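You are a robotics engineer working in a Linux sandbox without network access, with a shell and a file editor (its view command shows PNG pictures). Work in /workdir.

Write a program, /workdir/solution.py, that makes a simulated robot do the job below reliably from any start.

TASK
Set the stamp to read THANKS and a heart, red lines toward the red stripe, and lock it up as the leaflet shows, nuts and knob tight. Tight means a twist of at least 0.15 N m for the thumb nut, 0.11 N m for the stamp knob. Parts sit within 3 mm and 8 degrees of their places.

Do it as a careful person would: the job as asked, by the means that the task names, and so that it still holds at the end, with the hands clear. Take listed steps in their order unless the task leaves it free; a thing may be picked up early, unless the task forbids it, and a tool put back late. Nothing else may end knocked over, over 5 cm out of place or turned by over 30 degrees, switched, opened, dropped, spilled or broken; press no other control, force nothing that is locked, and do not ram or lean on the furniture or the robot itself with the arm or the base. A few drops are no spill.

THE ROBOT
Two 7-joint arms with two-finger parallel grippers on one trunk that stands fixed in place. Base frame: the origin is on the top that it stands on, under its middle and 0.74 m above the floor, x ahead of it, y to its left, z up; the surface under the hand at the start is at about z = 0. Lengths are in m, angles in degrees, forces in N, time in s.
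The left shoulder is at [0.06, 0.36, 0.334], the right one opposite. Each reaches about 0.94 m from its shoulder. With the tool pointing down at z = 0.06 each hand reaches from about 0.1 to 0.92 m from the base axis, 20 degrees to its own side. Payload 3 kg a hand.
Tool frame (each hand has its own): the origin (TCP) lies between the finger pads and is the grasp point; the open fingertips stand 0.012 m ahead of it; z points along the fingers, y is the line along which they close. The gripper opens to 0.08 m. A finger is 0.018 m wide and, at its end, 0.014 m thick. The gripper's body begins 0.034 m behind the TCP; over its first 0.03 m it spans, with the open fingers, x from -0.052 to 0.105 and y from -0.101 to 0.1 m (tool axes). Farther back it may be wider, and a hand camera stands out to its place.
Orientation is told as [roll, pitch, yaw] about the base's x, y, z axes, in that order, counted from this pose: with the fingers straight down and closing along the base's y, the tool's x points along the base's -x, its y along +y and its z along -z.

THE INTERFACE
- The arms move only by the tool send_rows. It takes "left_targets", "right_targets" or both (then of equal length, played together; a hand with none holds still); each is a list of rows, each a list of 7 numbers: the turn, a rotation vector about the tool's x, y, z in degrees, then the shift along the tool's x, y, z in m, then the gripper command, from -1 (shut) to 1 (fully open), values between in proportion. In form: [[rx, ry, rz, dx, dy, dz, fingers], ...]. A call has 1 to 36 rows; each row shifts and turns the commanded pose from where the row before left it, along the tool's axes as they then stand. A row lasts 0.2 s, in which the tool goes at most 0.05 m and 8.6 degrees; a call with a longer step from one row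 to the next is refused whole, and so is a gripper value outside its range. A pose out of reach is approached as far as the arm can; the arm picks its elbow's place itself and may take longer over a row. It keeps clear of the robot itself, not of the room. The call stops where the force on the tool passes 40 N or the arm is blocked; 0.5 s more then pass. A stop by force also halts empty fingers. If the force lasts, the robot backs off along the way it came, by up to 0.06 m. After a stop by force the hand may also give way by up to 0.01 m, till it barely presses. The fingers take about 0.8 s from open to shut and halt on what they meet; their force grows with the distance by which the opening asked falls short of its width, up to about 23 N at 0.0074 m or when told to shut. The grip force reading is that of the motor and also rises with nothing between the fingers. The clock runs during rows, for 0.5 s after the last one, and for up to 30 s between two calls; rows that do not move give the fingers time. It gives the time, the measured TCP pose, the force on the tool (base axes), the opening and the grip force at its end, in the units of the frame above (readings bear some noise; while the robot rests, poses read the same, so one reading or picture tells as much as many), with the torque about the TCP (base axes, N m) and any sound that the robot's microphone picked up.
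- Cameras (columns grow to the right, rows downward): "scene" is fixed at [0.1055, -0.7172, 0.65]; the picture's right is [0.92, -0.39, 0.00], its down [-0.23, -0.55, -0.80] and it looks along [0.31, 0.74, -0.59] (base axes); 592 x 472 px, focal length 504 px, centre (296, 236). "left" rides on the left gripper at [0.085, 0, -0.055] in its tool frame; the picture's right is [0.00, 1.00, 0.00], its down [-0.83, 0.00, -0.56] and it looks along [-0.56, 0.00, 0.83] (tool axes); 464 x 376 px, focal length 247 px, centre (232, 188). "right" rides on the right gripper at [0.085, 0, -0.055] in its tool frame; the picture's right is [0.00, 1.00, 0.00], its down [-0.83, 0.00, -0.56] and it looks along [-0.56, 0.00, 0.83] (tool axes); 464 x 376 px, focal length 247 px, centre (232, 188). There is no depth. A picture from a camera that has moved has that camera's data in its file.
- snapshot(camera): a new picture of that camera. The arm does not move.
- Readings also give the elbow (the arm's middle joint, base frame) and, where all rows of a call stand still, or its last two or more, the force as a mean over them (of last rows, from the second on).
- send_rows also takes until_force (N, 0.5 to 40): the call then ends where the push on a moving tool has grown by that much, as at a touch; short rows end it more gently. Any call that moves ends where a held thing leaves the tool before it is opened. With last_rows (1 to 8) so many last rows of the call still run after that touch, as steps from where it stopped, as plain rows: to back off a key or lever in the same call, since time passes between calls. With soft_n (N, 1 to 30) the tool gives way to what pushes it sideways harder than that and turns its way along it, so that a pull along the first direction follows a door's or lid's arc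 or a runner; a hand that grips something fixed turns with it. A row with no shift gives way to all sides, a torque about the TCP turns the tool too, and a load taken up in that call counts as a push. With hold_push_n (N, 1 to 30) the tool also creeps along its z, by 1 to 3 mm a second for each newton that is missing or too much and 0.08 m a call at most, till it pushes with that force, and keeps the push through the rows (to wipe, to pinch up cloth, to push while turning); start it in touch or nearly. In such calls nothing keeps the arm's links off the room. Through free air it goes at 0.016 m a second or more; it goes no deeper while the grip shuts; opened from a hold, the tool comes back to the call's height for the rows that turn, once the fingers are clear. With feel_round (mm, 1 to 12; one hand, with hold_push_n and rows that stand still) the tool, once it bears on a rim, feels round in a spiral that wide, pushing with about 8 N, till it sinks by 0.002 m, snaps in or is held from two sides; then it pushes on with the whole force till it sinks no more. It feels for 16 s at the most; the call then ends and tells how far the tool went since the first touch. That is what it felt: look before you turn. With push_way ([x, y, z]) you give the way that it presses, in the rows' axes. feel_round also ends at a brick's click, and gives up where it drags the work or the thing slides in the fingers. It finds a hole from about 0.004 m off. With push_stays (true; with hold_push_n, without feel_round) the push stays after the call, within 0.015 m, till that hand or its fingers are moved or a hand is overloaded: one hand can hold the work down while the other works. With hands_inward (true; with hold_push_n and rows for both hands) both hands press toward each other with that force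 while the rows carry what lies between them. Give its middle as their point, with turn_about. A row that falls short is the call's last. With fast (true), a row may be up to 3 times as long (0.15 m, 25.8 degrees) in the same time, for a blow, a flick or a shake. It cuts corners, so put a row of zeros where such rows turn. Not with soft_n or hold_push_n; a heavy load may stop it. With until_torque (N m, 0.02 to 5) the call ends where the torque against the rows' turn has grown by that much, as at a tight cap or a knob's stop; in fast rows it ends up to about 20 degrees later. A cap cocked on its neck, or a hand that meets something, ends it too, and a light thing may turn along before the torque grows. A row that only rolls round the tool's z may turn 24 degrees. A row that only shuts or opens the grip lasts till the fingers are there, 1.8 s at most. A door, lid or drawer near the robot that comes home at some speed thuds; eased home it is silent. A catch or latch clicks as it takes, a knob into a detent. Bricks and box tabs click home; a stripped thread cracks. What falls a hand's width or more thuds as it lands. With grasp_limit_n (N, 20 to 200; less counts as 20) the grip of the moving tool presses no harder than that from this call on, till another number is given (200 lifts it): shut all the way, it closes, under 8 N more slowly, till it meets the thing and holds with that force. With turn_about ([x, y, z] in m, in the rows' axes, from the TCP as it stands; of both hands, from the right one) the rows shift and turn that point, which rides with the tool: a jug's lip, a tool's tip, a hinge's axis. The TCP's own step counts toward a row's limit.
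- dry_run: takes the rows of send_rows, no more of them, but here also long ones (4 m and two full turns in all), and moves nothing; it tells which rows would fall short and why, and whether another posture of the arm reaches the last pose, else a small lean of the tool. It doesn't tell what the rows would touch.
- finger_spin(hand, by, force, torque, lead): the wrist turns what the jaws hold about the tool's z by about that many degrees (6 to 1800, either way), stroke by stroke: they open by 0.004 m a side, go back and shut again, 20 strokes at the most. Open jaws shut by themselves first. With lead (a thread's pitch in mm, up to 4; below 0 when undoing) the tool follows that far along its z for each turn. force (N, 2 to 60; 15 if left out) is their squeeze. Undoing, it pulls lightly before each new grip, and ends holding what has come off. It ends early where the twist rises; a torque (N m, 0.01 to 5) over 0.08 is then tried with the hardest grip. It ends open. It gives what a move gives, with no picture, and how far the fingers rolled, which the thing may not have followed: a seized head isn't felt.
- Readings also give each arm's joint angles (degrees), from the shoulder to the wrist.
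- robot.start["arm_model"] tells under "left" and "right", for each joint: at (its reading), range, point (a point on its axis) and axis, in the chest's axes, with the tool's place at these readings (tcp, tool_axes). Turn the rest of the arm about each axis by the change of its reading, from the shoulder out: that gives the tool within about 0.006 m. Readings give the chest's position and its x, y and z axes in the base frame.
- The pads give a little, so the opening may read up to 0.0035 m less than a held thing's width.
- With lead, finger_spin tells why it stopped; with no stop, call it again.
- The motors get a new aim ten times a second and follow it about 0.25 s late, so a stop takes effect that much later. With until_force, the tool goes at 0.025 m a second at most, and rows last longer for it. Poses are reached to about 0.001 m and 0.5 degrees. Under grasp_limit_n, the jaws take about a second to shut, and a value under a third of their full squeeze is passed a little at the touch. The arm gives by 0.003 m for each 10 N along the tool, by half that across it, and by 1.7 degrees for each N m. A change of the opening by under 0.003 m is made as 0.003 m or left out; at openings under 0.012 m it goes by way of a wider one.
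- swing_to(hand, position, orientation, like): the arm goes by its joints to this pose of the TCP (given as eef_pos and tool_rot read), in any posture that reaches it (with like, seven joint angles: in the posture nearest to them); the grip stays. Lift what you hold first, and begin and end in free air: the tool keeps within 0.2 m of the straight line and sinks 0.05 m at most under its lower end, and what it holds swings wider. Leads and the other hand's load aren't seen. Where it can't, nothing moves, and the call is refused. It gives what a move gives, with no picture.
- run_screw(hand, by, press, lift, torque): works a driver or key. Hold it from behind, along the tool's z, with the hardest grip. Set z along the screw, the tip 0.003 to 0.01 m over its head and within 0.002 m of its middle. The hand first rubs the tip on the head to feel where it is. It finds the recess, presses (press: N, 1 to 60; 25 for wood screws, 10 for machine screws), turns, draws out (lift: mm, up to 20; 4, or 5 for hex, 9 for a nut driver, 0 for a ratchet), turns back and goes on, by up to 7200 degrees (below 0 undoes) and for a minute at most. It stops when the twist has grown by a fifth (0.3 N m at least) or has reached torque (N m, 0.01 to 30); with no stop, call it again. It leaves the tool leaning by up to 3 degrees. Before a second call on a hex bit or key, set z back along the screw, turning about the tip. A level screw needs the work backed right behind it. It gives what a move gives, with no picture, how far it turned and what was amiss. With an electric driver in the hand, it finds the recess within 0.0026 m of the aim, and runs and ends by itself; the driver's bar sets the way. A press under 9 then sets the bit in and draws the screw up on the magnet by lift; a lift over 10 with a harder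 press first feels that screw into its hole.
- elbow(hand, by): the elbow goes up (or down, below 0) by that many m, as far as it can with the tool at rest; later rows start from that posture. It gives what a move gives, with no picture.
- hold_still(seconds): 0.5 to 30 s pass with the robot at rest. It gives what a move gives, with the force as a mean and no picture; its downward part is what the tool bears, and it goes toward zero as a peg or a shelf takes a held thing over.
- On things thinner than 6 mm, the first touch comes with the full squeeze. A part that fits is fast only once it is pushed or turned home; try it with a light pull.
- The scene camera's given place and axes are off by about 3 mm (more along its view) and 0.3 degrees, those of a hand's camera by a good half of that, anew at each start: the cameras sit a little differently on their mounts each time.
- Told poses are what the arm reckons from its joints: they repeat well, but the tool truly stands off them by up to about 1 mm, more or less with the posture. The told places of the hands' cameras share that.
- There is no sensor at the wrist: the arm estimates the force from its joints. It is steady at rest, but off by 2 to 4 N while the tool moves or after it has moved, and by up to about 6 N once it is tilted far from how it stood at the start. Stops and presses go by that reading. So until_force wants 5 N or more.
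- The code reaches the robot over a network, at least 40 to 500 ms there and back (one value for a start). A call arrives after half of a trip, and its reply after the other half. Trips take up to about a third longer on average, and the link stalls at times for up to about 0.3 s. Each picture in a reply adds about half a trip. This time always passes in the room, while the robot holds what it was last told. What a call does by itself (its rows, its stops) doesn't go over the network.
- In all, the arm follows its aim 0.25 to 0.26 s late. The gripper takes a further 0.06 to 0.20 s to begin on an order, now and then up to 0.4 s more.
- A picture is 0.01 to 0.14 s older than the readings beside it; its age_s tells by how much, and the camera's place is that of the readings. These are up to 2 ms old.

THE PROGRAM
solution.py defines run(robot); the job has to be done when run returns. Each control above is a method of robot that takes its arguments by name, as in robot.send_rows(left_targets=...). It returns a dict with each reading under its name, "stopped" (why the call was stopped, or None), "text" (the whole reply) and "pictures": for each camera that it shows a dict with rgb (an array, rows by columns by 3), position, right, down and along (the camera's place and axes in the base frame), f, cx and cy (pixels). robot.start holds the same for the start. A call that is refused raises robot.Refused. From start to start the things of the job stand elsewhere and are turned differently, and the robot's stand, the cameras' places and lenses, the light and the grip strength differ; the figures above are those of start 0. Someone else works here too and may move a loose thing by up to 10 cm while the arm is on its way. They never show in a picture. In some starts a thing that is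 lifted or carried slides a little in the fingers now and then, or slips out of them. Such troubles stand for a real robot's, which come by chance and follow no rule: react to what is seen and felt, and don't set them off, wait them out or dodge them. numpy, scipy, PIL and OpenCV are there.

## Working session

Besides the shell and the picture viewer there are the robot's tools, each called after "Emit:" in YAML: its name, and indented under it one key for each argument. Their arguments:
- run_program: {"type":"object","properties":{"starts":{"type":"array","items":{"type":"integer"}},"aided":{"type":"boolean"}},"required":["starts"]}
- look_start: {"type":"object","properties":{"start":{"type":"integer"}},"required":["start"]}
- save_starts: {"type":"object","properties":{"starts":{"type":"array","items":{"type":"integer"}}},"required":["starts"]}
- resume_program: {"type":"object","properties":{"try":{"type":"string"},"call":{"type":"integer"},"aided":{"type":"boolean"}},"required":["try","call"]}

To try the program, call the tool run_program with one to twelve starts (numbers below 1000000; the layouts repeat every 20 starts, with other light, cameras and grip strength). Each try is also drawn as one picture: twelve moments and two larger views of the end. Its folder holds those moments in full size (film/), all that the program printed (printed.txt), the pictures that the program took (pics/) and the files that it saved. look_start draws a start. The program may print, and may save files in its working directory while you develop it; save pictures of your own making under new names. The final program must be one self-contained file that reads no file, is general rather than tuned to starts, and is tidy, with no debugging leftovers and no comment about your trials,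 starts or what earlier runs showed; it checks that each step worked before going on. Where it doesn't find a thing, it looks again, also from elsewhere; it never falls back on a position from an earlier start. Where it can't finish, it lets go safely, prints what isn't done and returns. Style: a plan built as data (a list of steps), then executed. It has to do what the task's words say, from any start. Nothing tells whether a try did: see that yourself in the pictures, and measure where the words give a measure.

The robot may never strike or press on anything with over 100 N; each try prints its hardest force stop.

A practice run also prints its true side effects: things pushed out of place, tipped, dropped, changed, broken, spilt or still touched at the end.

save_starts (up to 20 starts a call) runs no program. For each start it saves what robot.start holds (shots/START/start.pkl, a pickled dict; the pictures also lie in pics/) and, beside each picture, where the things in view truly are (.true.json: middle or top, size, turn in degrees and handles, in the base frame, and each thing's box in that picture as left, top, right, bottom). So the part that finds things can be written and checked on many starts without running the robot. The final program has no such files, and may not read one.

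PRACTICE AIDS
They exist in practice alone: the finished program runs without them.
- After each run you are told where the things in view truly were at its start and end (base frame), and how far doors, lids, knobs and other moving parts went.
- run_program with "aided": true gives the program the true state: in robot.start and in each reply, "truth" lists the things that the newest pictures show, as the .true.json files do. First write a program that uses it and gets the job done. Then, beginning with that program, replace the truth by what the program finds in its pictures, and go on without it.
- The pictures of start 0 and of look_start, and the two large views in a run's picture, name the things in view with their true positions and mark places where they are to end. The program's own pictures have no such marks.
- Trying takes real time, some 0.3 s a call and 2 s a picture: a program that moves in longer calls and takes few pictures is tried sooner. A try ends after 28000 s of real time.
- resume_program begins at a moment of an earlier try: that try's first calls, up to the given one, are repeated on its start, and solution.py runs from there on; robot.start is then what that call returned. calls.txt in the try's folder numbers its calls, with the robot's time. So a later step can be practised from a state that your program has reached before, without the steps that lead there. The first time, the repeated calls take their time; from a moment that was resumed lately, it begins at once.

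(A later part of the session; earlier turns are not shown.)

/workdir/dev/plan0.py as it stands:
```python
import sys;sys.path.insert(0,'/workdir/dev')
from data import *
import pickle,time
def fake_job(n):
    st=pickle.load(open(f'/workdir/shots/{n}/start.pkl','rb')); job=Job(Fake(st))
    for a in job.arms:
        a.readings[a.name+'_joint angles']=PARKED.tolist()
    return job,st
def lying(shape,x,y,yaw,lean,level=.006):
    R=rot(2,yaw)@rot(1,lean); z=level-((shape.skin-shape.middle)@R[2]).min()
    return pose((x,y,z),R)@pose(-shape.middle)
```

```bash
cd /workdir; cat src/h_bench.py
```

```text
# ---------------------------------------------------------------- what lies where

BOARD_TOP = 0.006
# The fixtures in the frame's axes: x runs the way the stamp reads, y away from the stripe.
BOARD = box((-380, -190, -6), (380, 130, 0))
RESTS = [box((x - 4, 31, 0), (x + 4, 60, 10)) for x in (185, 305)]
BRACKETS = [box((x - 10, -27, 0), (x + 10, 27, 12)) for x in (-99, 99)]
BARS = ([box((-102, y - 6.25, 0), (102, y + 6.25, 14)) for y in (-13.75, 13.75)]
        + [box((a + 7.5, -8, 0), (b - 7.5, 8, 14)) for a, b in zip([-109.5, *WINDOWS], [*WINDOWS, 109.5])])
LEAFLET = box((-220, -4, 0), (220, 30, 300)).moved(pose((0, 0.143, -0.006), rot(0, -27)))
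WALL = box((-900, 340, -6), (900, 400, 900))
# What the hands keep out of for want of a view, in the base frame: always, and till the frame is found.
BEHIND = [MAST, box((-900, -900, 0), (50, 900, 200))]
UNSEEN_ROOM = [box((120, -900, 0), (900, 900, 90)), box((480, -900, 0), (900, 900, 290)),
               box((680, -900, 0), (900, 900, 900))]


@dataclass(eq=False)
class Thing:
    shape: Shape
    at: np.ndarray
    doubt: float = 1.0
    glyph: str = None
    sharpness: float = 0.0
    is_loose: bool = True
    last_view: View = None

    @property
    def middle(self):
        return apply(self.at, self.shape.middle)

    @property
    def solids(self):
        return self.shape.placed(self.at)


class TopView:
    """A view redrawn as the surface under the camera looks from straight above."""

    def __init__(self, view, level, step):
        reach = 1.35 * (view.eye[2] - level)
        steps = np.arange(-reach, reach, step)
        offsets = np.dstack([*np.meshgrid(steps, steps), np.zeros((len(steps),) * 2)])
        self.view, self.level, self.step = view, level, step
        self.points = offsets + (*view.eye[:2], level)
        self.pixels = view.project(self.points)
        self.shown = (self.of(view.free) > 3) & (np.linalg.norm(offsets, axis=2) < reach)

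    def of(self, image):
        return sample(image, self.pixels)

    def patches(self, image, least):
        """The points of each connected patch in which an image passes a value."""
        labels, count = ndimage.label((self.of(image) > least) & self.shown)
        return (self.points[labels == index] for index in range(1, count + 1))

    def covered(self, solids):
        """The cells that some solids hide, with a rim of 3 mm."""
        mask, eye = np.zeros(self.shown.shape, np.uint8), self.view.eye
        for solid in solids:
            rays = solid.corners - eye
            shadow = eye + rays * (self.level - eye[2]) / np.minimum(rays[:, 2:], -0.02)
            cells = (shadow - self.points[0, 0]) / self.step
            cv2.fillConvexPoly(mask, cv2.convexHull(np.int32(cells[:, :2].round())), 1)
        return ndimage.binary_dilation(mask, iterations=round(0.003 / self.step))


def towards(eye, point, height):
    """The point at some height on the line from an eye through a point."""
    return eye + (point - eye) * (height - eye[2]) / (point[2] - eye[2])


def apart(shape, a, b):
    """The mean distance between a part's points in two poses."""
    return np.linalg.norm(apply(a, shape.skin) - apply(b, shape.skin), axis=1).mean()


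def coloured(shape, view, points):
    """Which points have the part's colour."""
    pixels = view.project(points)
    red, blue, light = (sample(image, pixels) for image in (view.redness, view.blueness, view.lightness))
    if shape is KNOB:
        return (red > 0.24) & (blue > -0.52) & (light < -0.35)
    if shape is BLOCK:
        return (red > -0.05) & ((blue > -0.58) | (light < -1.1))
    return (red > -0.05) & (blue < -0.48)


def looks_like(shape, at, view):
    """Whether the part's colour fills a fitted outline; of the clear plate, the stud's."""
    body = PLATE.solids[1] if shape is PLATE else max(shape.solids, key=lambda solid: solid.half.prod())
    points = apply(at @ body.at, lattice(-0.5 * body.half, 0.5 * body.half, 0.003))
    points = points[view.shows(points)]
    return len(points) > 0 and coloured(shape, view, points).mean() > 0.45


def right_way_up(at, expected, view, screens):
    """A flat-lying nut's pose: its axis as expected, unless its bore or its collar shows otherwise."""

    def evidence(way):
        bore, collar = (Trace(view, part, way, screens).support() for part in (BORE, COLLAR))
        return bore + 2 * max(0.0, collar - 0.5) + 0.15 * way[:3, 2] @ expected

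    ways = (at, at @ pose(2 * NUT.middle, rot(1, 180)))
    return max((search(NUT, [way], view, 0.008, leeway((5, 5, 0.5), (4, 4, 8)), screens)[0] for way in ways),
               key=evidence)


class Bench:
    """The frame, the fixtures round it and the loose things, as last seen."""

    def __init__(self, plinths):
        self.plinths = plinths
        self.frame = None
        self.things = []

    def fixed(self, solids):
        return [solid.moved(self.frame) for solid in solids]

    def low_solids(self, things):
        fixtures = self.fixed([BOARD, *RESTS, *BRACKETS, *BARS, *FRAME.solids[1:]])
        return fixtures + [solid for thing in things for solid in thing.solids]

    def solids(self, without=None):
        if self.frame is None:
            return BEHIND + UNSEEN_ROOM
        others = [thing for thing in self.things if thing is not without]
        return BEHIND + self.fixed([LEAFLET, WALL]) + self.low_solids(others)

    def obstacles(self, without):
        """The solids that stand on the board and round it."""
        return [solid for solid in self.solids(without) if solid.at[2, 3] > BOARD_TOP]

    def bearers(self, shape, without=None):
        """The solids on which a part may come to lie."""
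        return self.low_solids(thing for thing in self.things if thing is not without
                               and (PLATE in (shape, thing.shape) or not thing.is_loose))

    def screens(self, without=None):
        """The solids that can hide something."""
        return self.low_solids([]) + self.opaque(without)

    def opaque(self, without=None):
        return [solid for thing in self.things if thing is not without for solid in thing.solids[thing.shape.is_clear:]]

    # -- the frame

    def find_frame(self, view):
        """Looks for the red stripe, and for the frame along it."""
        top, best = TopView(view, BOARD_TOP + 0.014, 0.001), 0.68
        for points in (patch for least in (0.55, 0.35, 0.15) for patch in top.patches(view.redness, least)):
            middle = points.mean(0)
            along = np.linalg.svd(points - middle, full_matrices=False)[2][0]
            for turn in (0, 180) if 0.11 < np.ptp(points @ along) < 0.13 else ():
                guess = pose(middle, rot(2, heading(along) + turn)) @ pose((0, 0.0165, -0.014))
                at, support = search(FRAME, [guess], view, 0.005, leeway((3, 3, 0.1), (0.01, 0.01, 2)))
                if support > best and Trace(view, FRAME, at).share > 0.7:
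                    self.frame, best = at, support

    def refit_frame(self, view, place):
        """Measures the frame anew, so that it is right at the given place in its own axes."""
        at, support = search(FRAME, [self.frame], view, 0.003, leeway((3, 3, 0.7), (0.3, 0.3, 0.7)), self.opaque())
        if support < 0.3:
            raise Setback("the frame is not to be seen in its place")
        level = pose(self.frame[:3, 3], rot(2, heading(at[:3, 0])))
        self.frame = shifted(level, (apply(at, place) - apply(level, place)) * (1, 1, 0))

    def stud_offset(self, view):
        """How far the stud of the plate, which has some play, stands off the frame's middle."""
        expected = self.frame @ pose((0, 0, 0.03))
        at, support = search(KNOB_STUD, [expected], view, 0.004, leeway((2, 2, 0.05), 0.01), self.opaque())
        return (at - expected)[:3, 3] * (1, 1, 0) * (support > 0.5)

    # -- resting poses

    def settled(self, shape, at, eye, without=None):
        """A pose eased into a natural rest, and along the line of sight to a likely height."""
        up = at[2, :3]
        lean = min(shape.tilts, key=lambda degrees: abs(degrees - tilt(at)))
        bearing = 90 * round(heading(up) / 90) if shape is BLOCK else heading(up)
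        ease = pose(shape.middle, turn_onto(rot(2, bearing) @ rot(1, lean) @ UP, up)) @ pose(-shape.middle)
        if apart(shape, at @ ease, at) < 0.0014:
            at = at @ ease
        skin = apply(at, shape.skin)
        least = (floor(self.fixed([BOARD]), skin, -0.0025) - skin[:, 2]).max()
        most = (floor(self.bearers(shape, without), skin, 0.0025) - skin[:, 2]).max()
        sight = eye - apply(at, shape.middle)
        return shifted(at, sight * min(least, most, key=abs) / max(sight[2], 0.5 * np.linalg.norm(sight)))

    def rests_of_plate(self, stud, eye, yaws, without):
        """Poses of the plate with its stud seen at a place, borne by whatever is under it."""
        underside, solids = PLATE.skin[PLATE.skin[:, 2] < 0.001], self.bearers(PLATE, without)
        poses = []
        for yaw, grow in itertools.product(yaws, (-0.002, 0.002)):
            flat = pose(stud * (1, 1, 0), rot(2, yaw))
            heights = floor(solids, apply(flat, underside), grow)
            faces = ConvexHull(np.vstack([underside + heights[:, None] * UP, -UP])).equations
            face = min(faces[faces[:, 2] > 0.1], key=lambda face: -face[3] / face[2])
            at = flat @ pose(-face[3] / face[2] * UP, turn_onto(UP, face[:3]))
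            middle = apply(at, PLATE.middle)
            at = shifted(at, towards(eye, stud, middle[2]) - middle)
            if not poses or apart(PLATE, at, poses[-1]) > 0.001:
                poses.append(at)
        return poses

    def rests(self, shape, spot, eye, without):
        """Poses in which a part may rest, seen at a spot."""
        if shape is PLATE:
            return self.rests_of_plate(spot, eye, range(0, 180, 3), without)
        poses, under = [], spot + lattice((-0.01, -0.01, 0), (0.01, 0.01, 0), 0.02)
        for level, lean in itertools.product({*floor(self.bearers(shape, without), under).round(3)}, shape.tilts):
            yaws = range(0, 360, 15) if lean % 180 else range(0, 90, 15) if shape is BLOCK else [0]
            middle = towards(eye, spot, apply(shape.resting(level * UP, lean, 0), shape.middle)[2])
            poses += [shape.resting(np.r_[middle[:2], level], lean, yaw) for yaw in yaws]
        return poses

    # -- finding and following things

    def spots(self, view):
        """Places that stand out from their surroundings and that nothing known explains."""
        top = TopView(view, 0.015, 0.0015)
        nearest = ndimage.distance_transform_edt(~top.shown, return_distances=False, return_indices=True)
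        colours = top.of(np.dstack([view.lightness, 2 * view.redness, 2 * view.blueness]))[tuple(nearest)]
        usual = (cv2.medianBlur(np.uint8(np.clip(50 * colours + 150, 0, 255)), 45) - 150.0) / 50
        known = BEHIND + self.plinths + self.fixed([LEAFLET, *RESTS, *BRACKETS]) + self.opaque()
        bare_frame = top.covered(self.fixed(FRAME.solids)) & (colours[..., 2] > -0.36)
        unknown = top.shown & ~top.covered(known) & ~bare_frame
        oddness = blurred(np.minimum(np.linalg.norm(colours - usual, axis=2), 1) * unknown, 3.5)
        peaks = (oddness == ndimage.maximum_filter(oddness, 13)) & (oddness > 0.15)
        return top.points[peaks][np.argsort(-oddness[peaks])]

    def fitted(self, shape, guesses, view, reach, without):
        """The best resting pose near some guesses, and its support: 0 if it can't be the part."""
        screens, tipping = self.screens(without), 0.3 if shape is PLATE else 3
        at, _ = search(shape, guesses, view, reach, leeway((5, 5, 0.5), (tipping, tipping, 8)), screens)
        if shape is NUT and abs(at[2, 2]) > 0.94:
            at = right_way_up(at, without.at[:3, 2] if without else UP, view, screens)
        at = self.settled(shape, at, view.eye, without)
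        at, support = fit(shape, at, view, leeway((3, 3, 0.1), (0.1, 0.1, 5)), screens, (2, 1.2))
        core = apply(at, (shape.middle + shape.skin) / 2)
        is_real = (Trace(view, shape, at, screens).share > 0.4 and looks_like(shape, at, view)
                   and clearance(screens, core).min() > (-0.0025 if without else -0.001))
        return at, support if is_real else 0.0

    def identified(self, spot, view, without=None):
        """The part that best explains a spot, with its pose and support."""
        around = spot + np.array(list(itertools.product(range(-14, 15, 2), range(-14, 15, 2), [0]))) / 1000
        best = None, None, 0.0
        for shape, cells, reach in ((BLOCK, 20, 0.016), (NUT, 30, 0.012), (KNOB, 40, 0.02), (PLATE, 6, 0.005)):
            if coloured(shape, view, around).sum() >= cells:
                at, support = self.fitted(shape, self.rests(shape, spot, view.eye, without), view, reach, without)
                if support > max(shape.enough, best[2]):
                    best = shape, at, support
        return best

    def record(self, thing, at, view):
        """Takes a sighting, unless a better one of the thing in the same place is known."""
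        thing.last_view, doubt = view, view.doubt(apply(at, thing.shape.middle))
        if apart(thing.shape, at, thing.at) > 1.5 * max(doubt, thing.doubt):
            thing.doubt, thing.sharpness = 1.0, 0.0
        reading = read_label(view, at, self.screens(thing)) if thing.shape is BLOCK else None
        if reading and reading[2] > 0.7 * thing.sharpness:
            thing.glyph, quarters, thing.sharpness = reading
            at, thing.at = at @ quarters, thing.at @ quarters
        if doubt < 1.2 * thing.doubt:
            thing.at, thing.doubt = at, doubt

    def follow(self, thing, view):
        """Fits a known thing anew where a view shows its place, and forgets it if it is gone."""
        shape, guesses = thing.shape, [thing.at]
        share, doubt = Trace(view, shape, thing.at, self.screens(thing)).share, view.doubt(thing.middle)
        if share < 0.45 or doubt > 0.0045:
            return
        if shape is PLATE:
            guesses = self.rests_of_plate(thing.middle, view.eye, [heading(thing.at[:3, 0])], thing)
        at, support = self.fitted(shape, guesses, view, 0.004, thing)
        if support < 0.75:
            other, other_at, other_support = self.identified(thing.middle, view, thing)
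            if other_support > support + 0.06:
                at, support = other_at, other_support
                thing.shape, thing.at, thing.doubt, thing.sharpness = other, at, 1.0, 0.0
        if support > thing.shape.enough - 0.1:
            self.record(thing, at, view)
        elif share > 0.75:
            self.things.remove(thing)

    def notice(self, view):
        """Brings what is known up to date with a view."""
        if self.frame is None:
            self.find_frame(view)
        if self.frame is None:
            return
        for thing in [thing for thing in self.things if thing.is_loose]:
            self.follow(thing, view)
        for spot in self.spots(view):
            if view.shows(spot[None], self.opaque())[0]:
                shape, at, _ = self.identified(spot, view)
                if shape:
                    self.things.append(Thing(shape, at))
                    self.record(self.things[-1], at, view)
```

```bash
cd /workdir; ls runs/044_start230/pics | grep png | tail -32 | tr '\n' ' '; echo; sed -n 112,185p runs/044_start230/calls.txt | cut -c1-170
```

```text
137_left.png 139_left.png 141_left.png 144_left.png 147_left.png 150_left.png 152_left.png 154_left.png 157_left.png 159_left.png 161_left.png 163_left.png 166_left.png 168_left.png 170_left.png 172_left.png 175_left.png 177_left.png 179_left.png 183_left.png 189_left.png 193_left.png 196_left.png 198_left.png 200_left.png 205_left.png 207_left.png 210_left.png 214_right.png 216_right.png 218_right.png 220_right.png 
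112 248.2 s snapshot
113 252.4 s swing_to
114 252.7 s snapshot
115 257.0 s swing_to
116 259.9 s swing_to
117 260.1 s snapshot
118 270.0 s swing_to
119 270.3 s snapshot
120 275.8 s swing_to
121 276.1 s snapshot
122 280.5 s swing_to
123 280.8 s snapshot
124 285.6 s swing_to
125 285.9 s snapshot
126 289.8 s swing_to
127 290.1 s snapshot
128 294.3 s swing_to
129 294.6 s snapshot
130 299.8 s swing_to
131 300.1 s snapshot
132 304.4 s swing_to
133 304.6 s snapshot
134 309.1 s swing_to
135 309.4 s snapshot
136 314.0 s swing_to
137 314.2 s snapshot
138 319.1 s swing_to
139 319.6 s snapshot
140 324.1 s swing_to
141 324.3 s snapshot
142 329.0 s swing_to
143 329.3 s snapshot
144 335.5 s swing_to
145 335.8 s snapshot
146 341.3 s swing_to
147 344.2 s swing_to
148 344.5 s snapshot
149 349.5 s swing_to
150 351.6 s swing_to
151 353.6 s swing_to
152 355.7 s swing_to
153 356.8 s swing_to
154 357.1 s snapshot
155 364.0 s swing_to
156 366.6 s swing_to
157 366.9 s snapshot
158 371.4 s swing_to
159 373.5 s swing_to
160 373.9 s snapshot
161 377.7 s swing_to
162 377.9 s snapshot
163 381.7 s swing_to
164 382.0 s snapshot
165 386.7 s swing_to
166 388.9 s swing_to
167 391.2 s swing_to
168 391.5 s snapshot
169 396.1 s swing_to
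170 396.4 s snapshot
171 402.4 s swing_to
172 405.7 s swing_to
173 405.9 s snapshot
174 410.6 s swing_to
175 412.3 s swing_to
176 412.6 s snapshot
177 415.5 s swing_to
178 415.8 s snapshot
179 419.5 s swing_to
180 419.8 s snapshot
181 423.5 s swing_to
182 423.9 s snapshot
183 427.0 s swing_to
```

View /workdir/runs/044_start230/film.png

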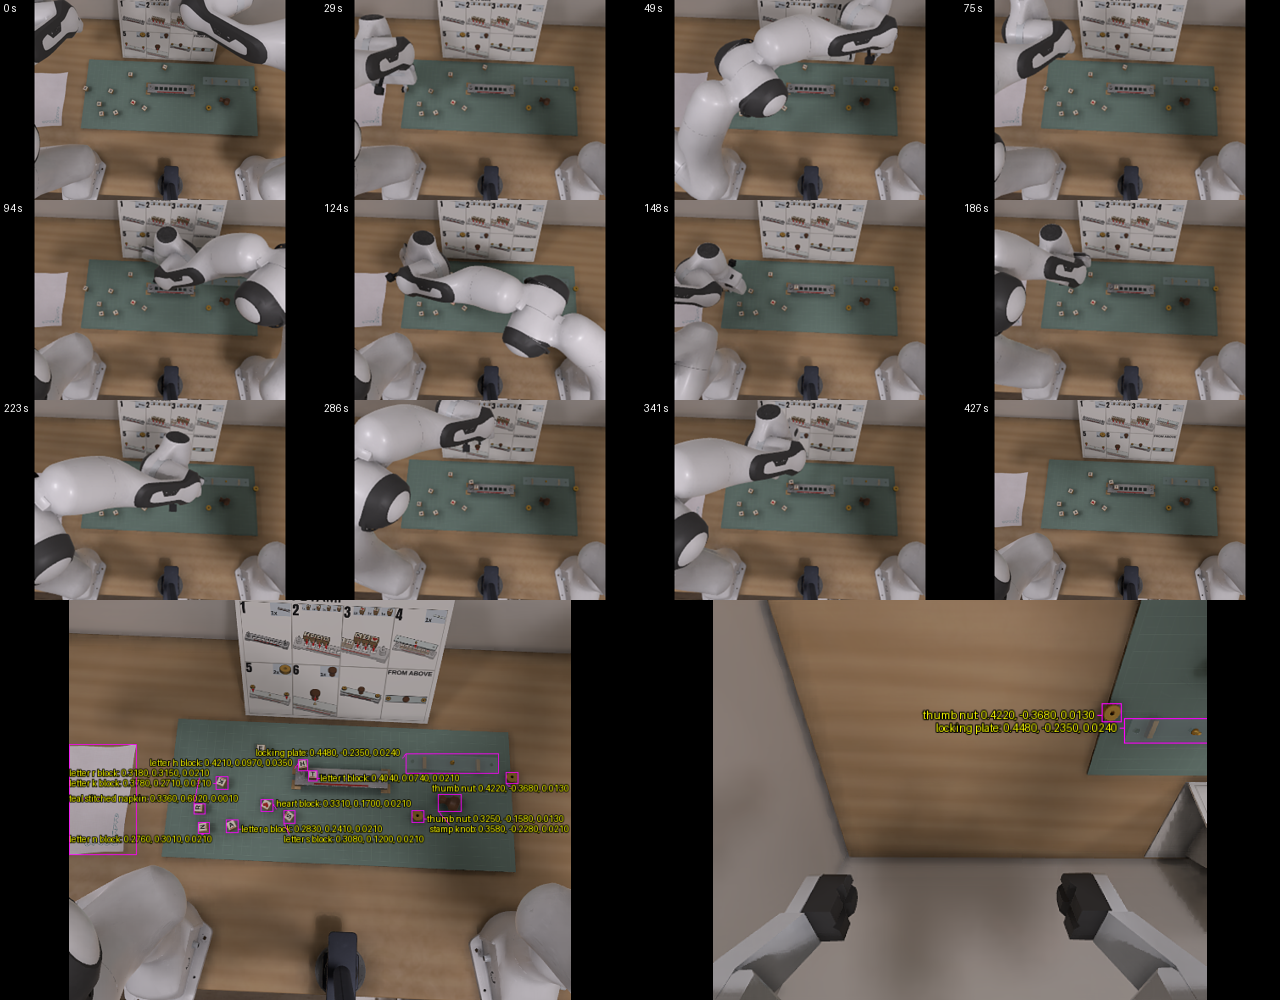

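```bash
cd /workdir; cat dev/recon.py; cat dev/mont.py; sed -n 84,112p runs/044_start230/calls.txt | cut -c1-100 | tr '\n' ';'; echo; python3 dev/mont.py /tmp/m.png 3 1 - runs/044_start230/pics/{122,125,127,130,132,134}_left.png
```

```text
import sys;sys.path.insert(0,'/workdir/dev')
from plan0 import *
import json
def view_of(f,mount,opening=.08):
    j=json.load(open(f[:-4]+'.json')); j['rgb']=cv2.imread(f)[...,::-1]
    cam=told_pose(j); return View(j,cam@inverse(mount),mount,opening)
import sys,cv2,numpy as np,os
# usage: mont.py out cols scale [crop x0,y0,x1,y1|-] files...
out,cols,sc,crop=sys.argv[1],int(sys.argv[2]),float(sys.argv[3]),sys.argv[4]
ims=[]
for f in sys.argv[5:]:
    im=cv2.imread(f)
    if crop!='-':
        x0,y0,x1,y1=map(int,crop.split(','));im=im[y0:y1,x0:x1]
    g=float(os.environ.get('G',1))
    im=np.clip(im.astype(float)*g,0,255).astype(np.uint8)
    im=cv2.resize(im,None,fx=sc,fy=sc,interpolation=cv2.INTER_CUBIC if sc>=1 else cv2.INTER_AREA)
    cv2.putText(im,os.path.basename(f)[:-4],(4,14),0,0.45,(0,255,255),1)
    ims.append(im)
H=max(i.shape[0] for i in ims);W=max(i.shape[1] for i in ims)
ims=[cv2.copyMakeBorder(i,0,H-i.shape[0],0,W-i.shape[1],0) for i in ims]
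while len(ims)%cols: ims.append(np.zeros_like(ims[0]))
cv2.imwrite(out,np.vstack([np.hstack(ims[i:i+cols]) for i in range(0,len(ims),cols)]))
84 186.1 s send_rows;85 187.2 s send_rows;86 190.6 s send_rows;87 192.0 s send_rows;88 192.3 s snapshot;89 195.3 s send_rows;90 195.5 s snapshot;91 198.9 s swing_to;92 200.6 s swing_to;93 201.6 s send_rows;94 203.4 s send_rows;95 205.9 s swing_to;96 206.2 s snapshot;97 210.7 s swing_to;98 211.0 s snapshot;99 216.5 s swing_to;100 216.8 s snapshot;101 223.3 s swing_to;102 223.6 s snapshot;103 226.9 s swing_to;104 227.2 s snapshot;105 233.6 s swing_to;106 233.9 s snapshot;107 238.5 s swing_to;108 238.8 s snapshot;109 242.9 s swing_to;110 243.2 s snapshot;111 247.9 s swing_to;112 248.2 s snapshot;
```

View /tmp/m.png

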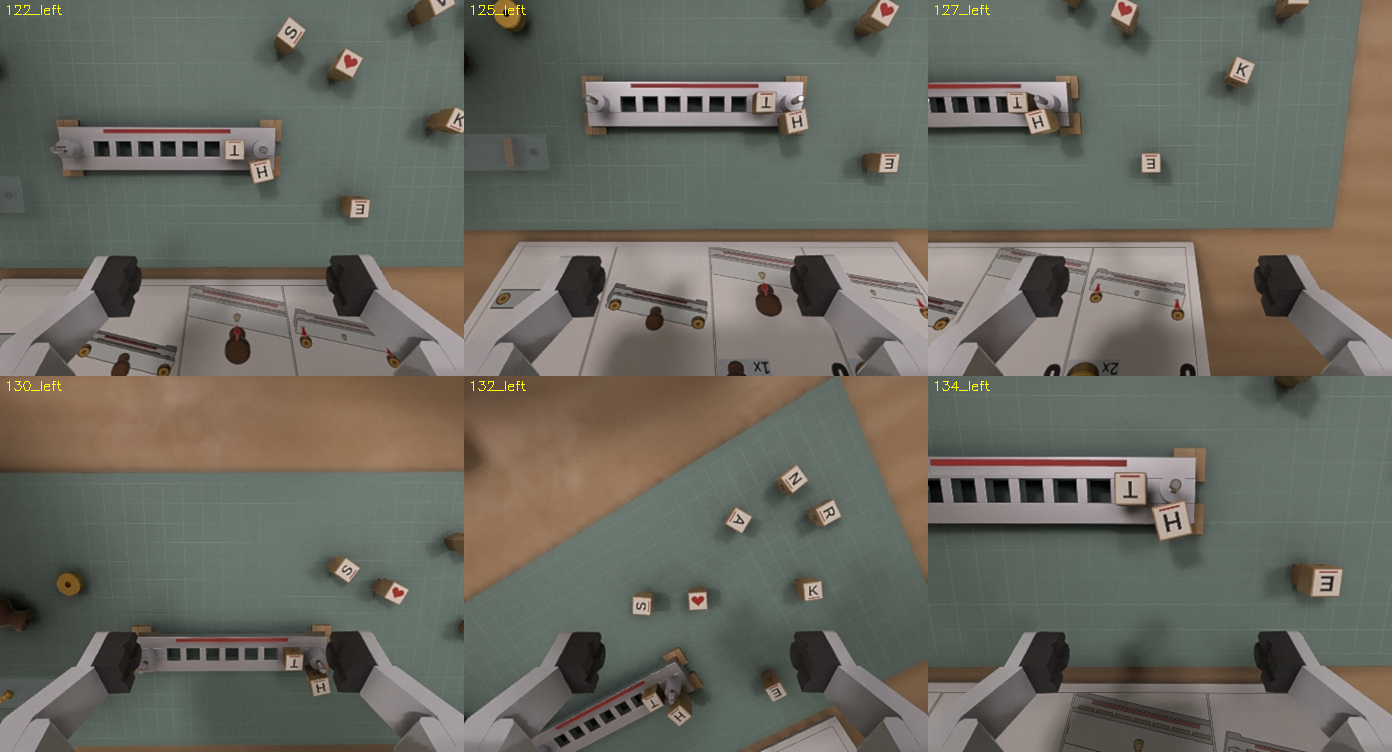

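```bash
cd /workdir; cat src/k_job.py
```

```text
# ---------------------------------------------------------------- doing the job

FAR, CLOSE, LAST_LOOK = 0.26, 0.16, 0.026
FIRST_LOOKS = [(0.33, 0.0), (0.3, 0.15), (0.3, -0.15), (0.3, 0.3), (0.3, -0.3), (0.38, 0.07), (0.38, -0.07)]
# Where the camera is aimed, in the frame's axes: over the board, and then all round it.
SURVEY = [(0, -0.13), (-0.19, -0.13), (-0.38, -0.13), (-0.38, 0.05), (-0.19, 0.05),
          (0, 0.05), (0.19, 0.05), (0.38, 0.05), (0.38, -0.13), (0.19, -0.13)]
WIDER_SURVEY = list(itertools.product((-0.57, -0.45, -0.28, -0.1, 0.1, 0.28, 0.45, 0.57), (-0.22, -0.04, 0.13)))
ATTEMPTS = 24


class Job:
    """Carries out the plan with one arm at a time, while the other is parked."""

    def __init__(self, robot):
        readings = dict(robot.start)
        self.arms = [Arm(robot, name, readings) for name in ("left", "right")]
        self.arms[0].other, self.arms[1].other = self.arms[::-1]
        self.bench = Bench([arm.chain.plinth for arm in self.arms])
        self.arm = self.held = self.hold = self.grip = self.last_place = None
        self.destinations = []

    # -- moving and looking

    def park(self):
        if self.arm:
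            self.arm.travel(PARKED, self.bench.solids())
            self.arm = None

    def go(self, reach, rise=0.0):
        if self.arm is not reach.arm:
            self.park()
            self.arm = reach.arm
        self.arm.travel(reach.posture, self.bench.solids(self.held), shifted(reach.tool, rise * UP))

    def best_reach(self, options_of, rise=0.0):
        """The best of the poses open to either arm; the one at work is preferred."""
        found = [reached(arm, options_of(arm), self.bench.solids(), rise, arm.joints) for arm in self.arms]
        return min(filter(None, found), key=lambda reach: reach.cost + 1.5 * (reach.arm is not self.arm), default=None)

    def look(self):
        view = self.look_at_hold() if self.held else self.arm.look()
        self.bench.notice(view)
        return view

    def look_at_hold(self, is_lifted=True):
        view = self.arm.look()
        self.check_width()
        hold, support = measured_hold(self.held.shape, self.hold, view, self.bench.screens(self.held), is_lifted)
        if support < 0.4:
            raise Setback(f"the {self.held.shape.name} is not to be made out in the fingers")
        self.carry(hold)
        return view

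    def look_at(self, point, distance, side=UP):
        """Takes a view of a point, or gives None if neither camera gets there."""
        for _ in range(2):
            reach = self.best_reach(lambda arm: viewpoints(arm.mount, point, distance, side, self.bench.solids()))
            if reach is None:
                return None
            try:
                self.go(reach)
                return self.look()
            except Setback as setback:
                print(f"looking round: {setback}")

    def survey(self):
        for self.arm in self.arms:
            self.arm.grip(OPEN)
            self.arm.rise(max(0.0, 0.33 - self.arm.tool[2, 3]))
            self.park()
        for x, y in FIRST_LOOKS:
            if self.bench.frame is None:
                self.look_at(np.array([x, y, 0.0]), 0.3)
        if self.bench.frame is None:
            raise NotFound("the frame is not to be found")
        for x, y in SURVEY:
            self.look_at(apply(self.bench.frame, (x, y, 0)), FAR)

    # -- finding parts

    def unread_blocks(self):
        return [thing for thing in self.bench.things if thing.shape is BLOCK and thing.is_loose and not thing.sharpness]

    def searches(self, step, offsets):
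        """Ways to look for a step's part, from where it was last seen outward: (point, distance, side)."""
        places, tried = [apply(self.bench.frame, (x, y, 0)) for x, y in offsets], []
        if self.last_place is not None:
            yield self.last_place, FAR, UP
            places.sort(key=lambda place: np.linalg.norm(place - self.last_place))
        for place in places:
            while step.glyph and (blocks := [block for block in self.unread_blocks() if block not in tried]):
                tried.append(blocks[0])
                yield blocks[0].middle, CLOSE, unit(blocks[0].at[:3, 2] + 1.05 * UP)
            yield place, FAR, UP

    def seen_closely(self, thing):
        """Looks at a thing from close by; it is forgotten if it doesn't show."""
        self.last_place = thing.middle
        view = self.look_at(thing.middle, CLOSE) or self.look_at(thing.middle, FAR)
        if thing in self.bench.things and thing.last_view is not view:
            self.bench.things.remove(thing)
        return thing in self.bench.things

    def find(self, step):
        """The thing that a step calls for; failing that, a block whose label can't be seen."""
        home = apply(self.bench.frame, step.place)
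        for offsets in (SURVEY, WIDER_SURVEY):
            for way in itertools.chain(self.searches(step, offsets), [None]):
                for _ in range(4):
                    things = [thing for thing in self.bench.things if thing.is_loose and step.suits(thing)]
                    thing = min(things, key=lambda thing: np.linalg.norm(thing.middle - home), default=None)
                    if thing and self.seen_closely(thing) and step.suits(thing):
                        return thing
                if way:
                    self.look_at(*way)
            for thing in self.unread_blocks() if step.glyph else []:
                if self.seen_closely(thing) and (step.suits(thing) or thing in self.unread_blocks()):
                    return thing
        raise NotFound(f"no {step.shape.name} for it is to be found")

    # -- taking

    def choose_grip(self, thing, step):
        """The arm and grip with which a thing gets nearest to its place, or None."""
        self.destinations = destinations(self.arms, self.bench, thing, step)
        for skews, destination in itertools.product([(0,), (-15, 15), (-30, 30)], self.destinations):
            ways = transfers(self.arms, thing, destination, self.bench.solids(thing), skews)
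            best = min(itertools.islice(ways, 10), default=None,
                       key=lambda way: way.cost + 0.5 * (way.arm is not self.arm) + way.arm.random.uniform(0, 0.3))
            if best:
                return best
        return None

    def push(self, thing, shift):
        """Pushes a thing along the surface with the shut fingertips; tells if a hand got there."""
        options = pushes(thing, shift, self.bench.solids(thing))
        reach = self.best_reach(lambda arm: options, HOVER)
        if reach:
            reach.arm.grip(0.0)
            self.go(reach, HOVER)
            self.arm.move(reach.tool, step=0.003, rests=1, until_force=8)
            self.arm.line(shifted(reach.tool, shift), step=0.002, rests=1, until_force=8)
            self.arm.line(shifted(self.arm.aim, -0.003 * unit(shift)))
            self.withdraw()
        return reach is not None

    def take(self, thing, step):
        planned, before = self.choose_grip(thing, step), replace(thing)
        if planned is None:
            if any(self.push(thing, shift) for shift in ways_out(self.arms, self.bench, thing)):
                raise Setback(f"the {thing.shape.name} had to be pushed into the open")
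            raise Setback(f"no hand gets at the {thing.shape.name}")
        self.go(planned, HOVER)
        self.look()
        if (thing not in self.bench.things or np.linalg.norm(thing.middle - before.middle) > 0.006
                or thing.shape is not before.shape or angle(thing.at[:3, 2], before.at[:3, 2]) > 20):
            raise Setback(f"the {thing.shape.name} is no longer where it was")
        arm, options = self.arm, [grip for grip in grips(thing, self.bench.solids(), [planned.skew])
                                  if grip.width == planned.width and gap(grip.tool, planned.tool)[1] < 9]
        if not options:
            raise arm.dead_end(arm.joints, f"the chosen grip on the {thing.shape.name} is not clear")
        self.grip = min(options, key=lambda grip: gap(grip.tool, planned.tool)[1] + grip.cost / 10)
        arm.opening = self.grip.opening
        arm.move(shifted(self.grip.tool, HOVER * UP), rests=3)
        arm.move(shifted(self.grip.tool, 0.035 * UP), step=0.008)
        if stopped := arm.line(self.grip.tool, step=0.003, rests=1, until_force=8):
            if gap(arm.tool, self.grip.tool)[0] > 0.003:
                raise arm.dead_end(arm.joints, f"the fingers do not get down to the {thing.shape.name}: {stopped}")
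            arm.rise(0.001)
        arm.grip(0.0)
        if not self.grips_right():
            arm.grip(self.grip.opening)
            raise arm.dead_end(arm.joints, f"the fingers missed the {thing.shape.name}")
        self.held, thing.is_loose = thing, False
        self.carry(pinched(thing, arm.tool, self.grip.width))
        self.look_at_hold(is_lifted=False)
        arm.move(shifted(arm.aim, HOVER * UP), step=0.006)

    def grips_right(self):
        return -0.0045 < self.arm.width - self.grip.width < 0.0025

    def check_width(self):
        if not self.grips_right():
            raise Setback(f"the {self.held.shape.name} has slipped")

    def carry(self, hold):
        self.hold, self.held.at = hold, self.arm.tool @ hold
        self.arm.load = apply(hold, self.held.shape.skin)

    # -- putting

    def let_go(self, opening):
        thing = self.held
        thing.at, thing.doubt, thing.is_loose = self.arm.tool @ self.hold, 0.003, True
        self.held, self.arm.load, self.last_place = None, np.zeros((0, 3)), thing.middle
        self.arm.grip(opening)

    def withdraw(self):
        """Lifts the hand clear of everything and, if it is empty, opens it."""
        lowest = apply(self.arm.tool, np.vstack([hand_points(self.arm.width), self.arm.load]))[:, 2].min()
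        tops = floor(self.bench.low_solids(t for t in self.bench.things if t is not self.held),
                     self.arm.tool[None, :3, 3], 0.01)
        self.arm.move(shifted(self.arm.aim, max(0.0, max(0.07, tops[0] + 0.025) - lowest) * UP), step=0.008)
        if not self.held:
            self.arm.grip(OPEN)

    def deliver(self, step, may_seat):
        """Takes the held thing to its place or, failing that, to an open spot; tells if it is in place."""
        self.look()
        solids = self.bench.solids(self.held)
        for destination in self.destinations[0 if may_seat else 1:]:
            reach = reached(self.arm, destination(self.hold, self.grip.opening), solids, HOVER, self.arm.joints)
            if reach:
                self.seat(step, reach) if reach.is_seat else self.set_down(reach)
                return reach.is_seat
        self.put_back()
        return False

    def set_down(self, reach):
        arm, target = self.arm, reach.tool @ self.hold
        self.go(reach, HOVER)
        self.look()
        tool, outline = target @ inverse(self.hold), apply(target, self.held.shape.skin)
        if (hand_room(tool, reach.opening, self.bench.solids(self.held)) < 0
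                or clearance(self.bench.obstacles(self.held), outline, table=False).min() < 0.005):
            raise Setback("the open spot is no longer clear")
        arm.move(shifted(tool, HOVER * UP))
        arm.move(shifted(tool, 0.008 * UP), step=0.006, until_force=10)
        if arm.line(shifted(tool, -0.001 * UP), step=0.001, rests=1, until_force=5):
            arm.rise(0.0006)
        self.let_go(reach.opening)
        self.withdraw()

    def put_back(self):
        """Sets the held thing down where it was taken from."""
        arm = self.arm
        reach = reached(arm, [replace(self.grip, opening=arm.width)], self.bench.solids(self.held), HOVER, arm.joints)
        if reach:
            self.go(reach, HOVER)
        arm.line(shifted(arm.aim, (self.grip.tool[2, 3] - arm.aim[2, 3]) * UP), step=0.002, until_force=6)
        self.let_go(self.grip.opening)
        self.withdraw()

    def seat(self, step, reach):
        """Lowers the held part into its window or onto its studs, and lets go of it there."""
        arm, bench, tool = self.arm, self.bench, reach.tool
        place = inverse(bench.frame) @ tool @ self.hold
        self.go(reach, HOVER)
        for height in (HOVER, LAST_LOOK):
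            arm.move(shifted(tool, height * UP), step=0.008, rests=1)
            view = self.look()
            bench.refit_frame(view, step.place)
            if step.shape is KNOB:
                bench.frame = shifted(bench.frame, bench.stud_offset(view))
            tool = bench.frame @ place @ inverse(self.hold)
            if (angle(tool[:3, 2], -UP) > SEATING_LEAN + 5
                    or hand_room(tool, reach.opening, bench.solids(self.held)) < 0):
                raise Setback(f"the {step.shape.name} has slid too far in the fingers")
            if height == HOVER:
                arm.move(shifted(tool, height * UP))
        arm.move(shifted(tool, (step.entry + 0.004) * UP), step=0.004, rests=1)
        arm.line(shifted(tool, -0.001 * UP), step=0.001, rests=1, until_force=6)
        is_high = arm.tool[2, 3] > tool[2, 3] + step.entry / 3
        if is_high or step.thread:
            down = (-UP @ arm.aim[:3, :3]).tolist()
            arm.line(arm.aim, rests=2, hold_push_n=6, feel_round=4 if is_high else 2, push_way=down)
        self.check_width()
        if arm.tool[2, 3] > tool[2, 3] + max(0.002, step.entry / 3):
            raise Setback(f"the {step.shape.name} does not go home")
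        self.let_go(reach.opening)

    def screw_down(self, step):
        """Turns a part that rests on its stud till it is tight."""
        purchase = GRIPS[step.shape]
        centre = apply(self.bench.frame, step.place) + max(0.014, purchase.height) * UP
        if np.linalg.norm(self.arm.tool[:3, 3] - centre) > 0.015:
            options = [Reach(0, tool_pose(centre, yaw), purchase.width + 0.012) for yaw in range(0, 360, 30)]
            reach = self.best_reach(lambda arm: options, HOVER)
            if reach is None:
                raise Setback(f"no hand gets at the {step.shape.name}")
            self.go(reach, HOVER)
            self.arm.grip(reach.opening)
        arm, advance, stopped = self.arm, 0.0, None
        for _ in range(6):
            arm.centre_on(tool_pose(centre - min(advance, step.thread) * UP, heading(-arm.aim[:3, 0])))
            reply = arm.call("finger_spin", hand=arm.name, by=1800, lead=1000 * LEAD, torque=step.torque)
            arm.aim, arm.opening, stopped = arm.tool, arm.width, reply["stopped"]
            advance += LEAD * reply.get("fingers rolled", 0) / 360
            if stopped:
                break
        if "torque" not in (stopped or ""):
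            raise Setback(f"the {step.shape.name} does not tighten: {stopped}")

    # -- checking

    def shows_in_place(self, step, view, depths):
        """Whether a view shows a step's part in its place, screwed down by one of the depths."""
        home = self.bench.frame @ pose(step.place)
        near = [thing for thing in self.bench.things if thing.is_loose and thing.shape is step.shape
                and np.linalg.norm(thing.middle - apply(home, step.shape.middle)) < 0.012]
        screens = self.bench.screens(near[0] if near else None)
        for at in (shifted(home, -depth * UP) for depth in depths):
            seen, support = fit(step.shape, at, view, leeway(0.7, (1, 1, 2)), screens, (5, 3, 2, 1.2))
            is_there = support > 0.45 and apart(step.shape, seen, at) < 0.0025 and looks_like(step.shape, seen, view)
            if is_there and step.glyph:
                reading = read_label(view, seen, screens)
                is_there = reading is not None and reading[0] == step.glyph and reading[1][0, 0] > 0.5
            if is_there:
                self.bench.things = [thing for thing in self.bench.things if thing not in near]
                self.bench.things.append(Thing(step.shape, at, 0.001, step.glyph, sharpness=1.0))
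                return True
        return False

    def is_in_place(self, step, depths):
        """Looks at a step's place from where the hand is and, in doubt, from two other sides."""
        if self.shows_in_place(step, self.arm.look(), depths):
            return True
        middle = apply(self.bench.frame, step.place + step.shape.middle)
        for side in ((0.5, -0.3, 1), (-0.5, -0.3, 1)):
            view = self.look_at(middle, CLOSE, unit(self.bench.frame[:3, :3] @ side))
            if view and self.shows_in_place(step, view, depths):
                return True
        return False

    def may_be_in_place(self, step):
        """Whether the part was last known at its place, so that it may have stayed there."""
        return (self.last_place is not None and not self.held
                and np.linalg.norm((self.last_place - apply(self.bench.frame, step.place))[:2]) < 0.012)

    def secure(self, step):
        """Tightens a part that is in place, checks it by eye, and counts it as fixed."""
        if step.thread:
            self.screw_down(step)
        self.withdraw()
        if not self.is_in_place(step, [step.thread]):
            raise Setback(f"the {step.shape.name} does not sit as it should")
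        self.bench.things[-1].is_loose = False

    # -- whole steps

    def recover(self):
        """Gets the hand into free air after a setback, and notes a lost part."""
        if self.held and self.arm.width < self.grip.width / 2:
            self.last_place = self.arm.tool[:3, 3] * (1, 1, 0)
            self.bench.things.remove(self.held)
            self.held, self.arm.load = None, np.zeros((0, 3))
        if self.arm:
            with suppress(Setback):
                self.withdraw()

    def do(self, step):
        self.last_place, failures = None, 0
        for arm in self.arms:
            arm.dead_ends.clear()
        for _ in range(ATTEMPTS):
            try:
                if self.may_be_in_place(step) and self.is_in_place(step, np.linspace(0, step.thread, 3)):
                    return self.secure(step)
                if not self.held:
                    self.take(self.find(step), step)
                    failures = 0
                if failures > 2:
                    self.put_back()
                elif self.deliver(step, may_seat=failures < 2):
                    return self.secure(step)
            except Setback as setback:
                print(f"{step.title}: {setback}")
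                failures += 1
                self.recover()
        raise Setback("it failed too often")

    def finish(self):
        """Leaves the hands empty and clear."""
        for _ in range(3):
            try:
                if self.held:
                    self.put_back()
                return self.park()
            except Setback as setback:
                print(f"clearing the hands: {setback}")
                self.recover()


def run(robot):
    job, undone = Job(robot), list(PLAN)
    try:
        job.survey()
        while undone:
            job.do(undone[0])
            print(f"done: {undone.pop(0).title}")
    except (Setback, NotFound, robot.Refused) as reason:
        print(f"stopped: {reason}")
        print("not done: " + "; ".join(step.title for step in undone))
    finally:
        job.finish()
```

```bash
cd /workdir; cat dev/plan0.py; sed -n 1,210p src/f_view.py
```

```text
import sys;sys.path.insert(0,'/workdir/dev')
from data import *
import pickle,time
def fake_job(n):
    st=pickle.load(open(f'/workdir/shots/{n}/start.pkl','rb')); job=Job(Fake(st))
    for a in job.arms:
        a.readings[a.name+'_joint angles']=PARKED.tolist()
    return job,st
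def lying(shape,x,y,yaw,lean,level=.006):
    R=rot(2,yaw)@rot(1,lean); z=level-((shape.skin-shape.middle)@R[2]).min()
    return pose((x,y,z),R)@pose(-shape.middle)


# ---------------------------------------------------------------- pictures

FINGER_PIECES = ([(0, 0.012), (0.0135, 0.012), (0.0145, -0.0055), (0, -0.0055)],
                 [(0.007, -0.005), (0.015, -0.005), (0.027, -0.022), (0.015, -0.022)],
                 [(0.009, -0.021), (0.027, -0.021), (0.04, -0.036), (0.009, -0.036)])
WHITE_SPOTS = ((0.013, -0.01), (0.014, -0.0115), (0.015, -0.013), (0.017, -0.016))
RAY_STEPS = np.array([1.5, 3, 5, 8, 12, 17, 23, 30, 38, 48])[:, None, None] / 1000


def told_pose(picture):
    axes = np.array([picture["right"], picture["down"], picture["along"]], float).T
    return pose(picture["position"], Rotation.from_matrix(axes).as_matrix())


def sample(image, pixels):
    """Interpolated values of an image at an array of pixels."""
    flat = (pixels.reshape(-1, 2) - 0.5).astype(np.float32)
    rows = np.pad(flat, ((0, 64 - len(flat) % 64), (0, 0))).reshape(-1, 64, 2)
    values = cv2.remap(image, rows, None, cv2.INTER_LINEAR, borderMode=cv2.BORDER_REPLICATE)
    return values.reshape((-1,) + image.shape[2:])[:len(flat)].reshape(pixels.shape[:-1] + image.shape[2:])


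def blurred(image, sigma):
    return cv2.GaussianBlur(image, (0, 0), sigma)


def gradient(image):
    return np.dstack([cv2.Scharr(image, cv2.CV_32F, *order) / 32 for order in ((1, 0), (0, 1))])


class View:
    """A hand camera's picture, its colours taken relative to those of the white fingers."""

    def __init__(self, picture, tool, mount, opening):
        self.tool, self.opening, self.camera = tool, opening, tool @ mount
        self.focal, self.centre = picture["f"], np.array([picture["cx"], picture["cy"]])
        raw = np.asarray(picture["rgb"], np.float32)[..., :3] + 2
        spots = [(0.0095, side * (opening / 2 + y), z) for side in (-1, 1) for y, z in WHITE_SPOTS]
        self.rgb = raw / np.median(sample(blurred(raw, 1.5), self.project(apply(tool, spots))), axis=0)
        logs = np.log(blurred(self.rgb, 0.9))
        self.redness, self.blueness = logs[..., 0] - logs[..., 1], logs[..., 2] - logs[..., 1]
        self.lightness = logs.mean(2)

    @property
    def eye(self):
        return self.camera[:3, 3]

    def project(self, points):
        local = (points - self.eye) @ self.camera[:3, :3]
        return self.centre + self.focal * local[..., :2] / np.maximum(local[..., 2:], 1e-4)

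    def on_level(self, pixels, height):
        """Where the rays through some pixels meet a level plane."""
        pixels = (np.asarray(pixels) - self.centre) / self.focal
        rays = np.concatenate([pixels, np.ones_like(pixels[..., :1])], -1) @ self.camera[:3, :3].T
        return self.eye + rays * (height - self.eye[2]) / np.minimum(rays[..., 2:], -1e-3)

    def doubt(self, point):
        """How far off this view may place something that rests at a point."""
        sight = self.eye - point
        return 0.001 + 0.008 * (sight @ sight) / max(sight[2], 0.001)

    def shows(self, points, screens=(), margin=2.5):
        """Which points lie in the picture, behind none of the solids and a margin off the fingers."""
        pixels = self.project(points)
        shown = (sample(self.free, pixels) >= margin) & ((pixels > 2) & (pixels < 2 * self.centre - 2)).all(1)
        rays = points[shown] + RAY_STEPS * unit(self.eye - points[shown])
        shown[shown] = clearance(screens, rays, 0).min(0) > -0.0004
        return shown

    @cached_property
    def free(self):
        """Each pixel's distance from the fingers and the picture's border."""
        mask = np.zeros(self.rgb.shape[:2], np.uint8)
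        mask[1:-1, 1:-1] = 1
        for side, piece in itertools.product((-1, 1), FINGER_PIECES):
            corners = [(x, side * (self.opening / 2 + y), z) for x in (-0.0095, 0.0095) for y, z in piece]
            hull = cv2.convexHull(self.project(apply(self.tool, corners)).astype(np.int32))
            cv2.fillConvexPoly(mask, hull, 0)
        return cv2.distanceTransform(mask, cv2.DIST_L2, 3)

    @cached_property
    def slopes(self):
        """For each cue, the gradient of what it names; for any edge, with its angle doubled."""
        red, green, blue = cv2.split(blurred(self.rgb, 0.5))
        light = 0.3 * red + 0.5 * green + 0.2 * blue
        level = blurred(light, 4) + 0.1
        bright, reds, yellows = (gradient(channel) / level[..., None] for channel in
                                 (light, blurred(red - green, 0.6), blurred(green - blue, 0.6)))
        doubled = sum(weight * (g[..., 0] + 1j * g[..., 1]) ** 2
                      for weight, g in ((1, bright), (3, reds), (3, yellows)))
        doubled /= np.sqrt(np.abs(doubled)) + 1e-9
        return [np.dstack([doubled.real, doubled.imag]) / 0.05, bright / 0.06, -bright / 0.06,
                reds / 0.04, yellows / 0.025, gradient(blurred(self.blueness, 1.2)) / 0.004]

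    @cached_property
    def directions(self):
        """The slopes with their strength levelled off at 1."""
        return np.array([slope / np.sqrt(1 + (slope ** 2).sum(2, keepdims=True)) for slope in self.slopes])


# ---------------------------------------------------------------- fitting shapes to pictures

class Trace:
    """The edges of a posed shape that a view should show."""

    def __init__(self, view, shape, at, screens=(), margin=2.5):
        rows = shape.outline(apply(inverse(at), view.eye))
        points = apply(at, rows[:, POINT])
        tangents, sight = rows[:, TANGENT] @ at[:3, :3].T, unit(view.eye - points)
        pixels = view.project(points)
        weights = np.linalg.norm(np.cross(tangents, sight), axis=1)
        shown = weights > 0.25
        expected = weights[shown].sum()
        shown &= view.shows(points, [*screens, *shape.placed(at)[shape.is_clear:]], margin)
        rows, points, tangents, pixels = rows[shown], points[shown], tangents[shown], pixels[shown]
        normals = unit(view.project(points + 1e-4 * tangents) - pixels)[:, ::-1] * (1, -1)
        inward = view.project(points + 1e-4 * rows[:, INWARD] @ at[:3, :3].T) - pixels
        normals *= np.where((normals * inward).sum(1, keepdims=True) < 0, -1, 1)
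        self.view, self.points, self.pixels, self.normals = view, points, pixels, normals
        self.cues, self.weights = rows[:, CUE].astype(int), weights[shown]
        self.share = self.weights.sum() / max(expected, 1)
        doubled = np.stack([normals[:, 0] ** 2 - normals[:, 1] ** 2, 2 * normals.prod(1)], 1)
        self.wanted = np.where(self.cues[:, None] == ANY, doubled, normals)

    def support(self):
        """How well the picture bears the edges out, from about 0 to 1."""
        strength = self.profiles(np.array([-0.5, 0, 0.5]), self.view.directions).max(1)
        return float(strength @ self.weights / (self.weights.sum() + 3))

    def profiles(self, offsets, fields):
        pixels = self.pixels[:, None] + offsets[:, None] * self.normals[:, None]
        found = np.zeros(pixels.shape)
        for cue in np.unique(self.cues):
            found[self.cues == cue] = sample(fields[cue], pixels[self.cues == cue])
        return (found * self.wanted[:, None]).sum(2)

    def best_shift(self, reach):
        """The best support within some pixels, and the shift that gives it."""
        steps = np.arange(-int(reach), int(reach) + 1, 1 + int(reach) // 14)
        shifts = np.stack(np.meshgrid(steps, steps), -1).reshape(-1, 2)
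        fields = self.view.directions
        x, y = np.clip(self.pixels.astype(int)[:, None] + shifts, 0, np.array(fields.shape[2:0:-1]) - 1).T
        scores = (fields[self.cues, y, x] * self.wanted).sum(2) @ self.weights / (self.weights.sum() + 3)
        return float(scores.max()), shifts[scores.argmax()]

    def misses(self, reach):
        """How far the likeliest edge lies from each sample along its normal, and a weight."""
        offsets = np.arange(-2 * np.ceil(reach) - 4, 2 * np.ceil(reach) + 5) / 2
        p = self.profiles(offsets, self.view.slopes)
        middle = p[:, 2:-2]
        strength = np.maximum(middle, 0) ** 2 / (1 + middle ** 2)
        peaks = (middle >= p[:, 1:-3]) & (middle >= p[:, 3:-1])
        merit = peaks * strength * np.exp(-(offsets[2:-2] / reach) ** 2)
        each, best = np.arange(len(p)), merit.argmax(1)
        before, at, after = (p[each, best + i] for i in (0, 2, 4))
        fine = np.clip((after - before) / np.maximum(2 * (2 * at - before - after), 1e-6), -0.5, 0.5)
        return offsets[best + 2] + fine, self.weights * (peaks * strength)[each, best]

    def slope(self, origin):
        """How far the samples move along their normals with a shift and a turn of the shape."""
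        view = self.view
        depth = (self.points - view.eye) @ view.camera[:3, 2]
        back = -((self.pixels - view.centre) * self.normals).sum(1)
        rates = np.c_[view.focal * self.normals, back] @ view.camera[:3, :3].T / depth[:, None]
        return np.hstack([rates, np.cross(self.points - origin, rates)])


def leeway(shifts, turns, axes=np.eye(3)):
    """The stiffness of a prior, from its spreads in mm and degrees about some axes."""
    spreads = np.r_[np.broadcast_to(shifts, 3) / 1000, np.radians(np.broadcast_to(turns, 3))]
    both = np.kron(np.eye(2), axes)
    return both @ np.diag(spreads ** -2.0) @ both.T


def fit(shape, at, view, prior, screens=(), reaches=(3, 2, 1.2), margin=2.5):
    """Draws a pose onto the edges in a view; gives it with its support."""
    start = at
    for reach in reaches:
        trace = Trace(view, shape, at, screens, margin)
        slope, (misses, weights) = trace.slope(at[:3, 3]), trace.misses(reach)
        drift = np.r_[at[:3, 3] - start[:3, 3], Rotation.from_matrix(at[:3, :3] @ start[:3, :3].T).as_rotvec()]
        step = np.zeros(6)
        for _ in range(4):
            weighted = slope.T * weights / (1 + (2 * (misses - slope @ step) / reach) ** 2) ** 2
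            step = np.linalg.solve(weighted @ slope + prior, weighted @ misses - prior @ drift)
        at = nudged(at, step)
    return at, Trace(view, shape, at, screens, margin).support()


def search(shape, guesses, view, reach, prior, screens=(), keep=3, level=True, margin=2.5):
    """The best fit from some guesses, each of which may be off by the reach."""
    ranked = []
    for at in guesses:
        trace = Trace(view, shape, at, screens, margin)
        if trace.share < 0.15:
            continue
        middle = trace.points.mean(0)
        depth = (middle - view.eye) @ view.camera[:3, 2]
        score, shift = trace.best_shift(reach * view.focal / depth)
        if level:
            by = view.on_level(view.project(middle) + shift, middle[2]) - middle
        else:
            by = view.camera[:3, :2] @ shift * depth / view.focal
        ranked.append((score, shifted(at, by)))
    ranked.sort(key=lambda pair: -pair[0])
    fits = [fit(shape, at, view, prior, screens, margin=margin) for _, at in ranked[:keep]]
    return max(fits, key=lambda pair: pair[1], default=(guesses[0], 0.0))
```

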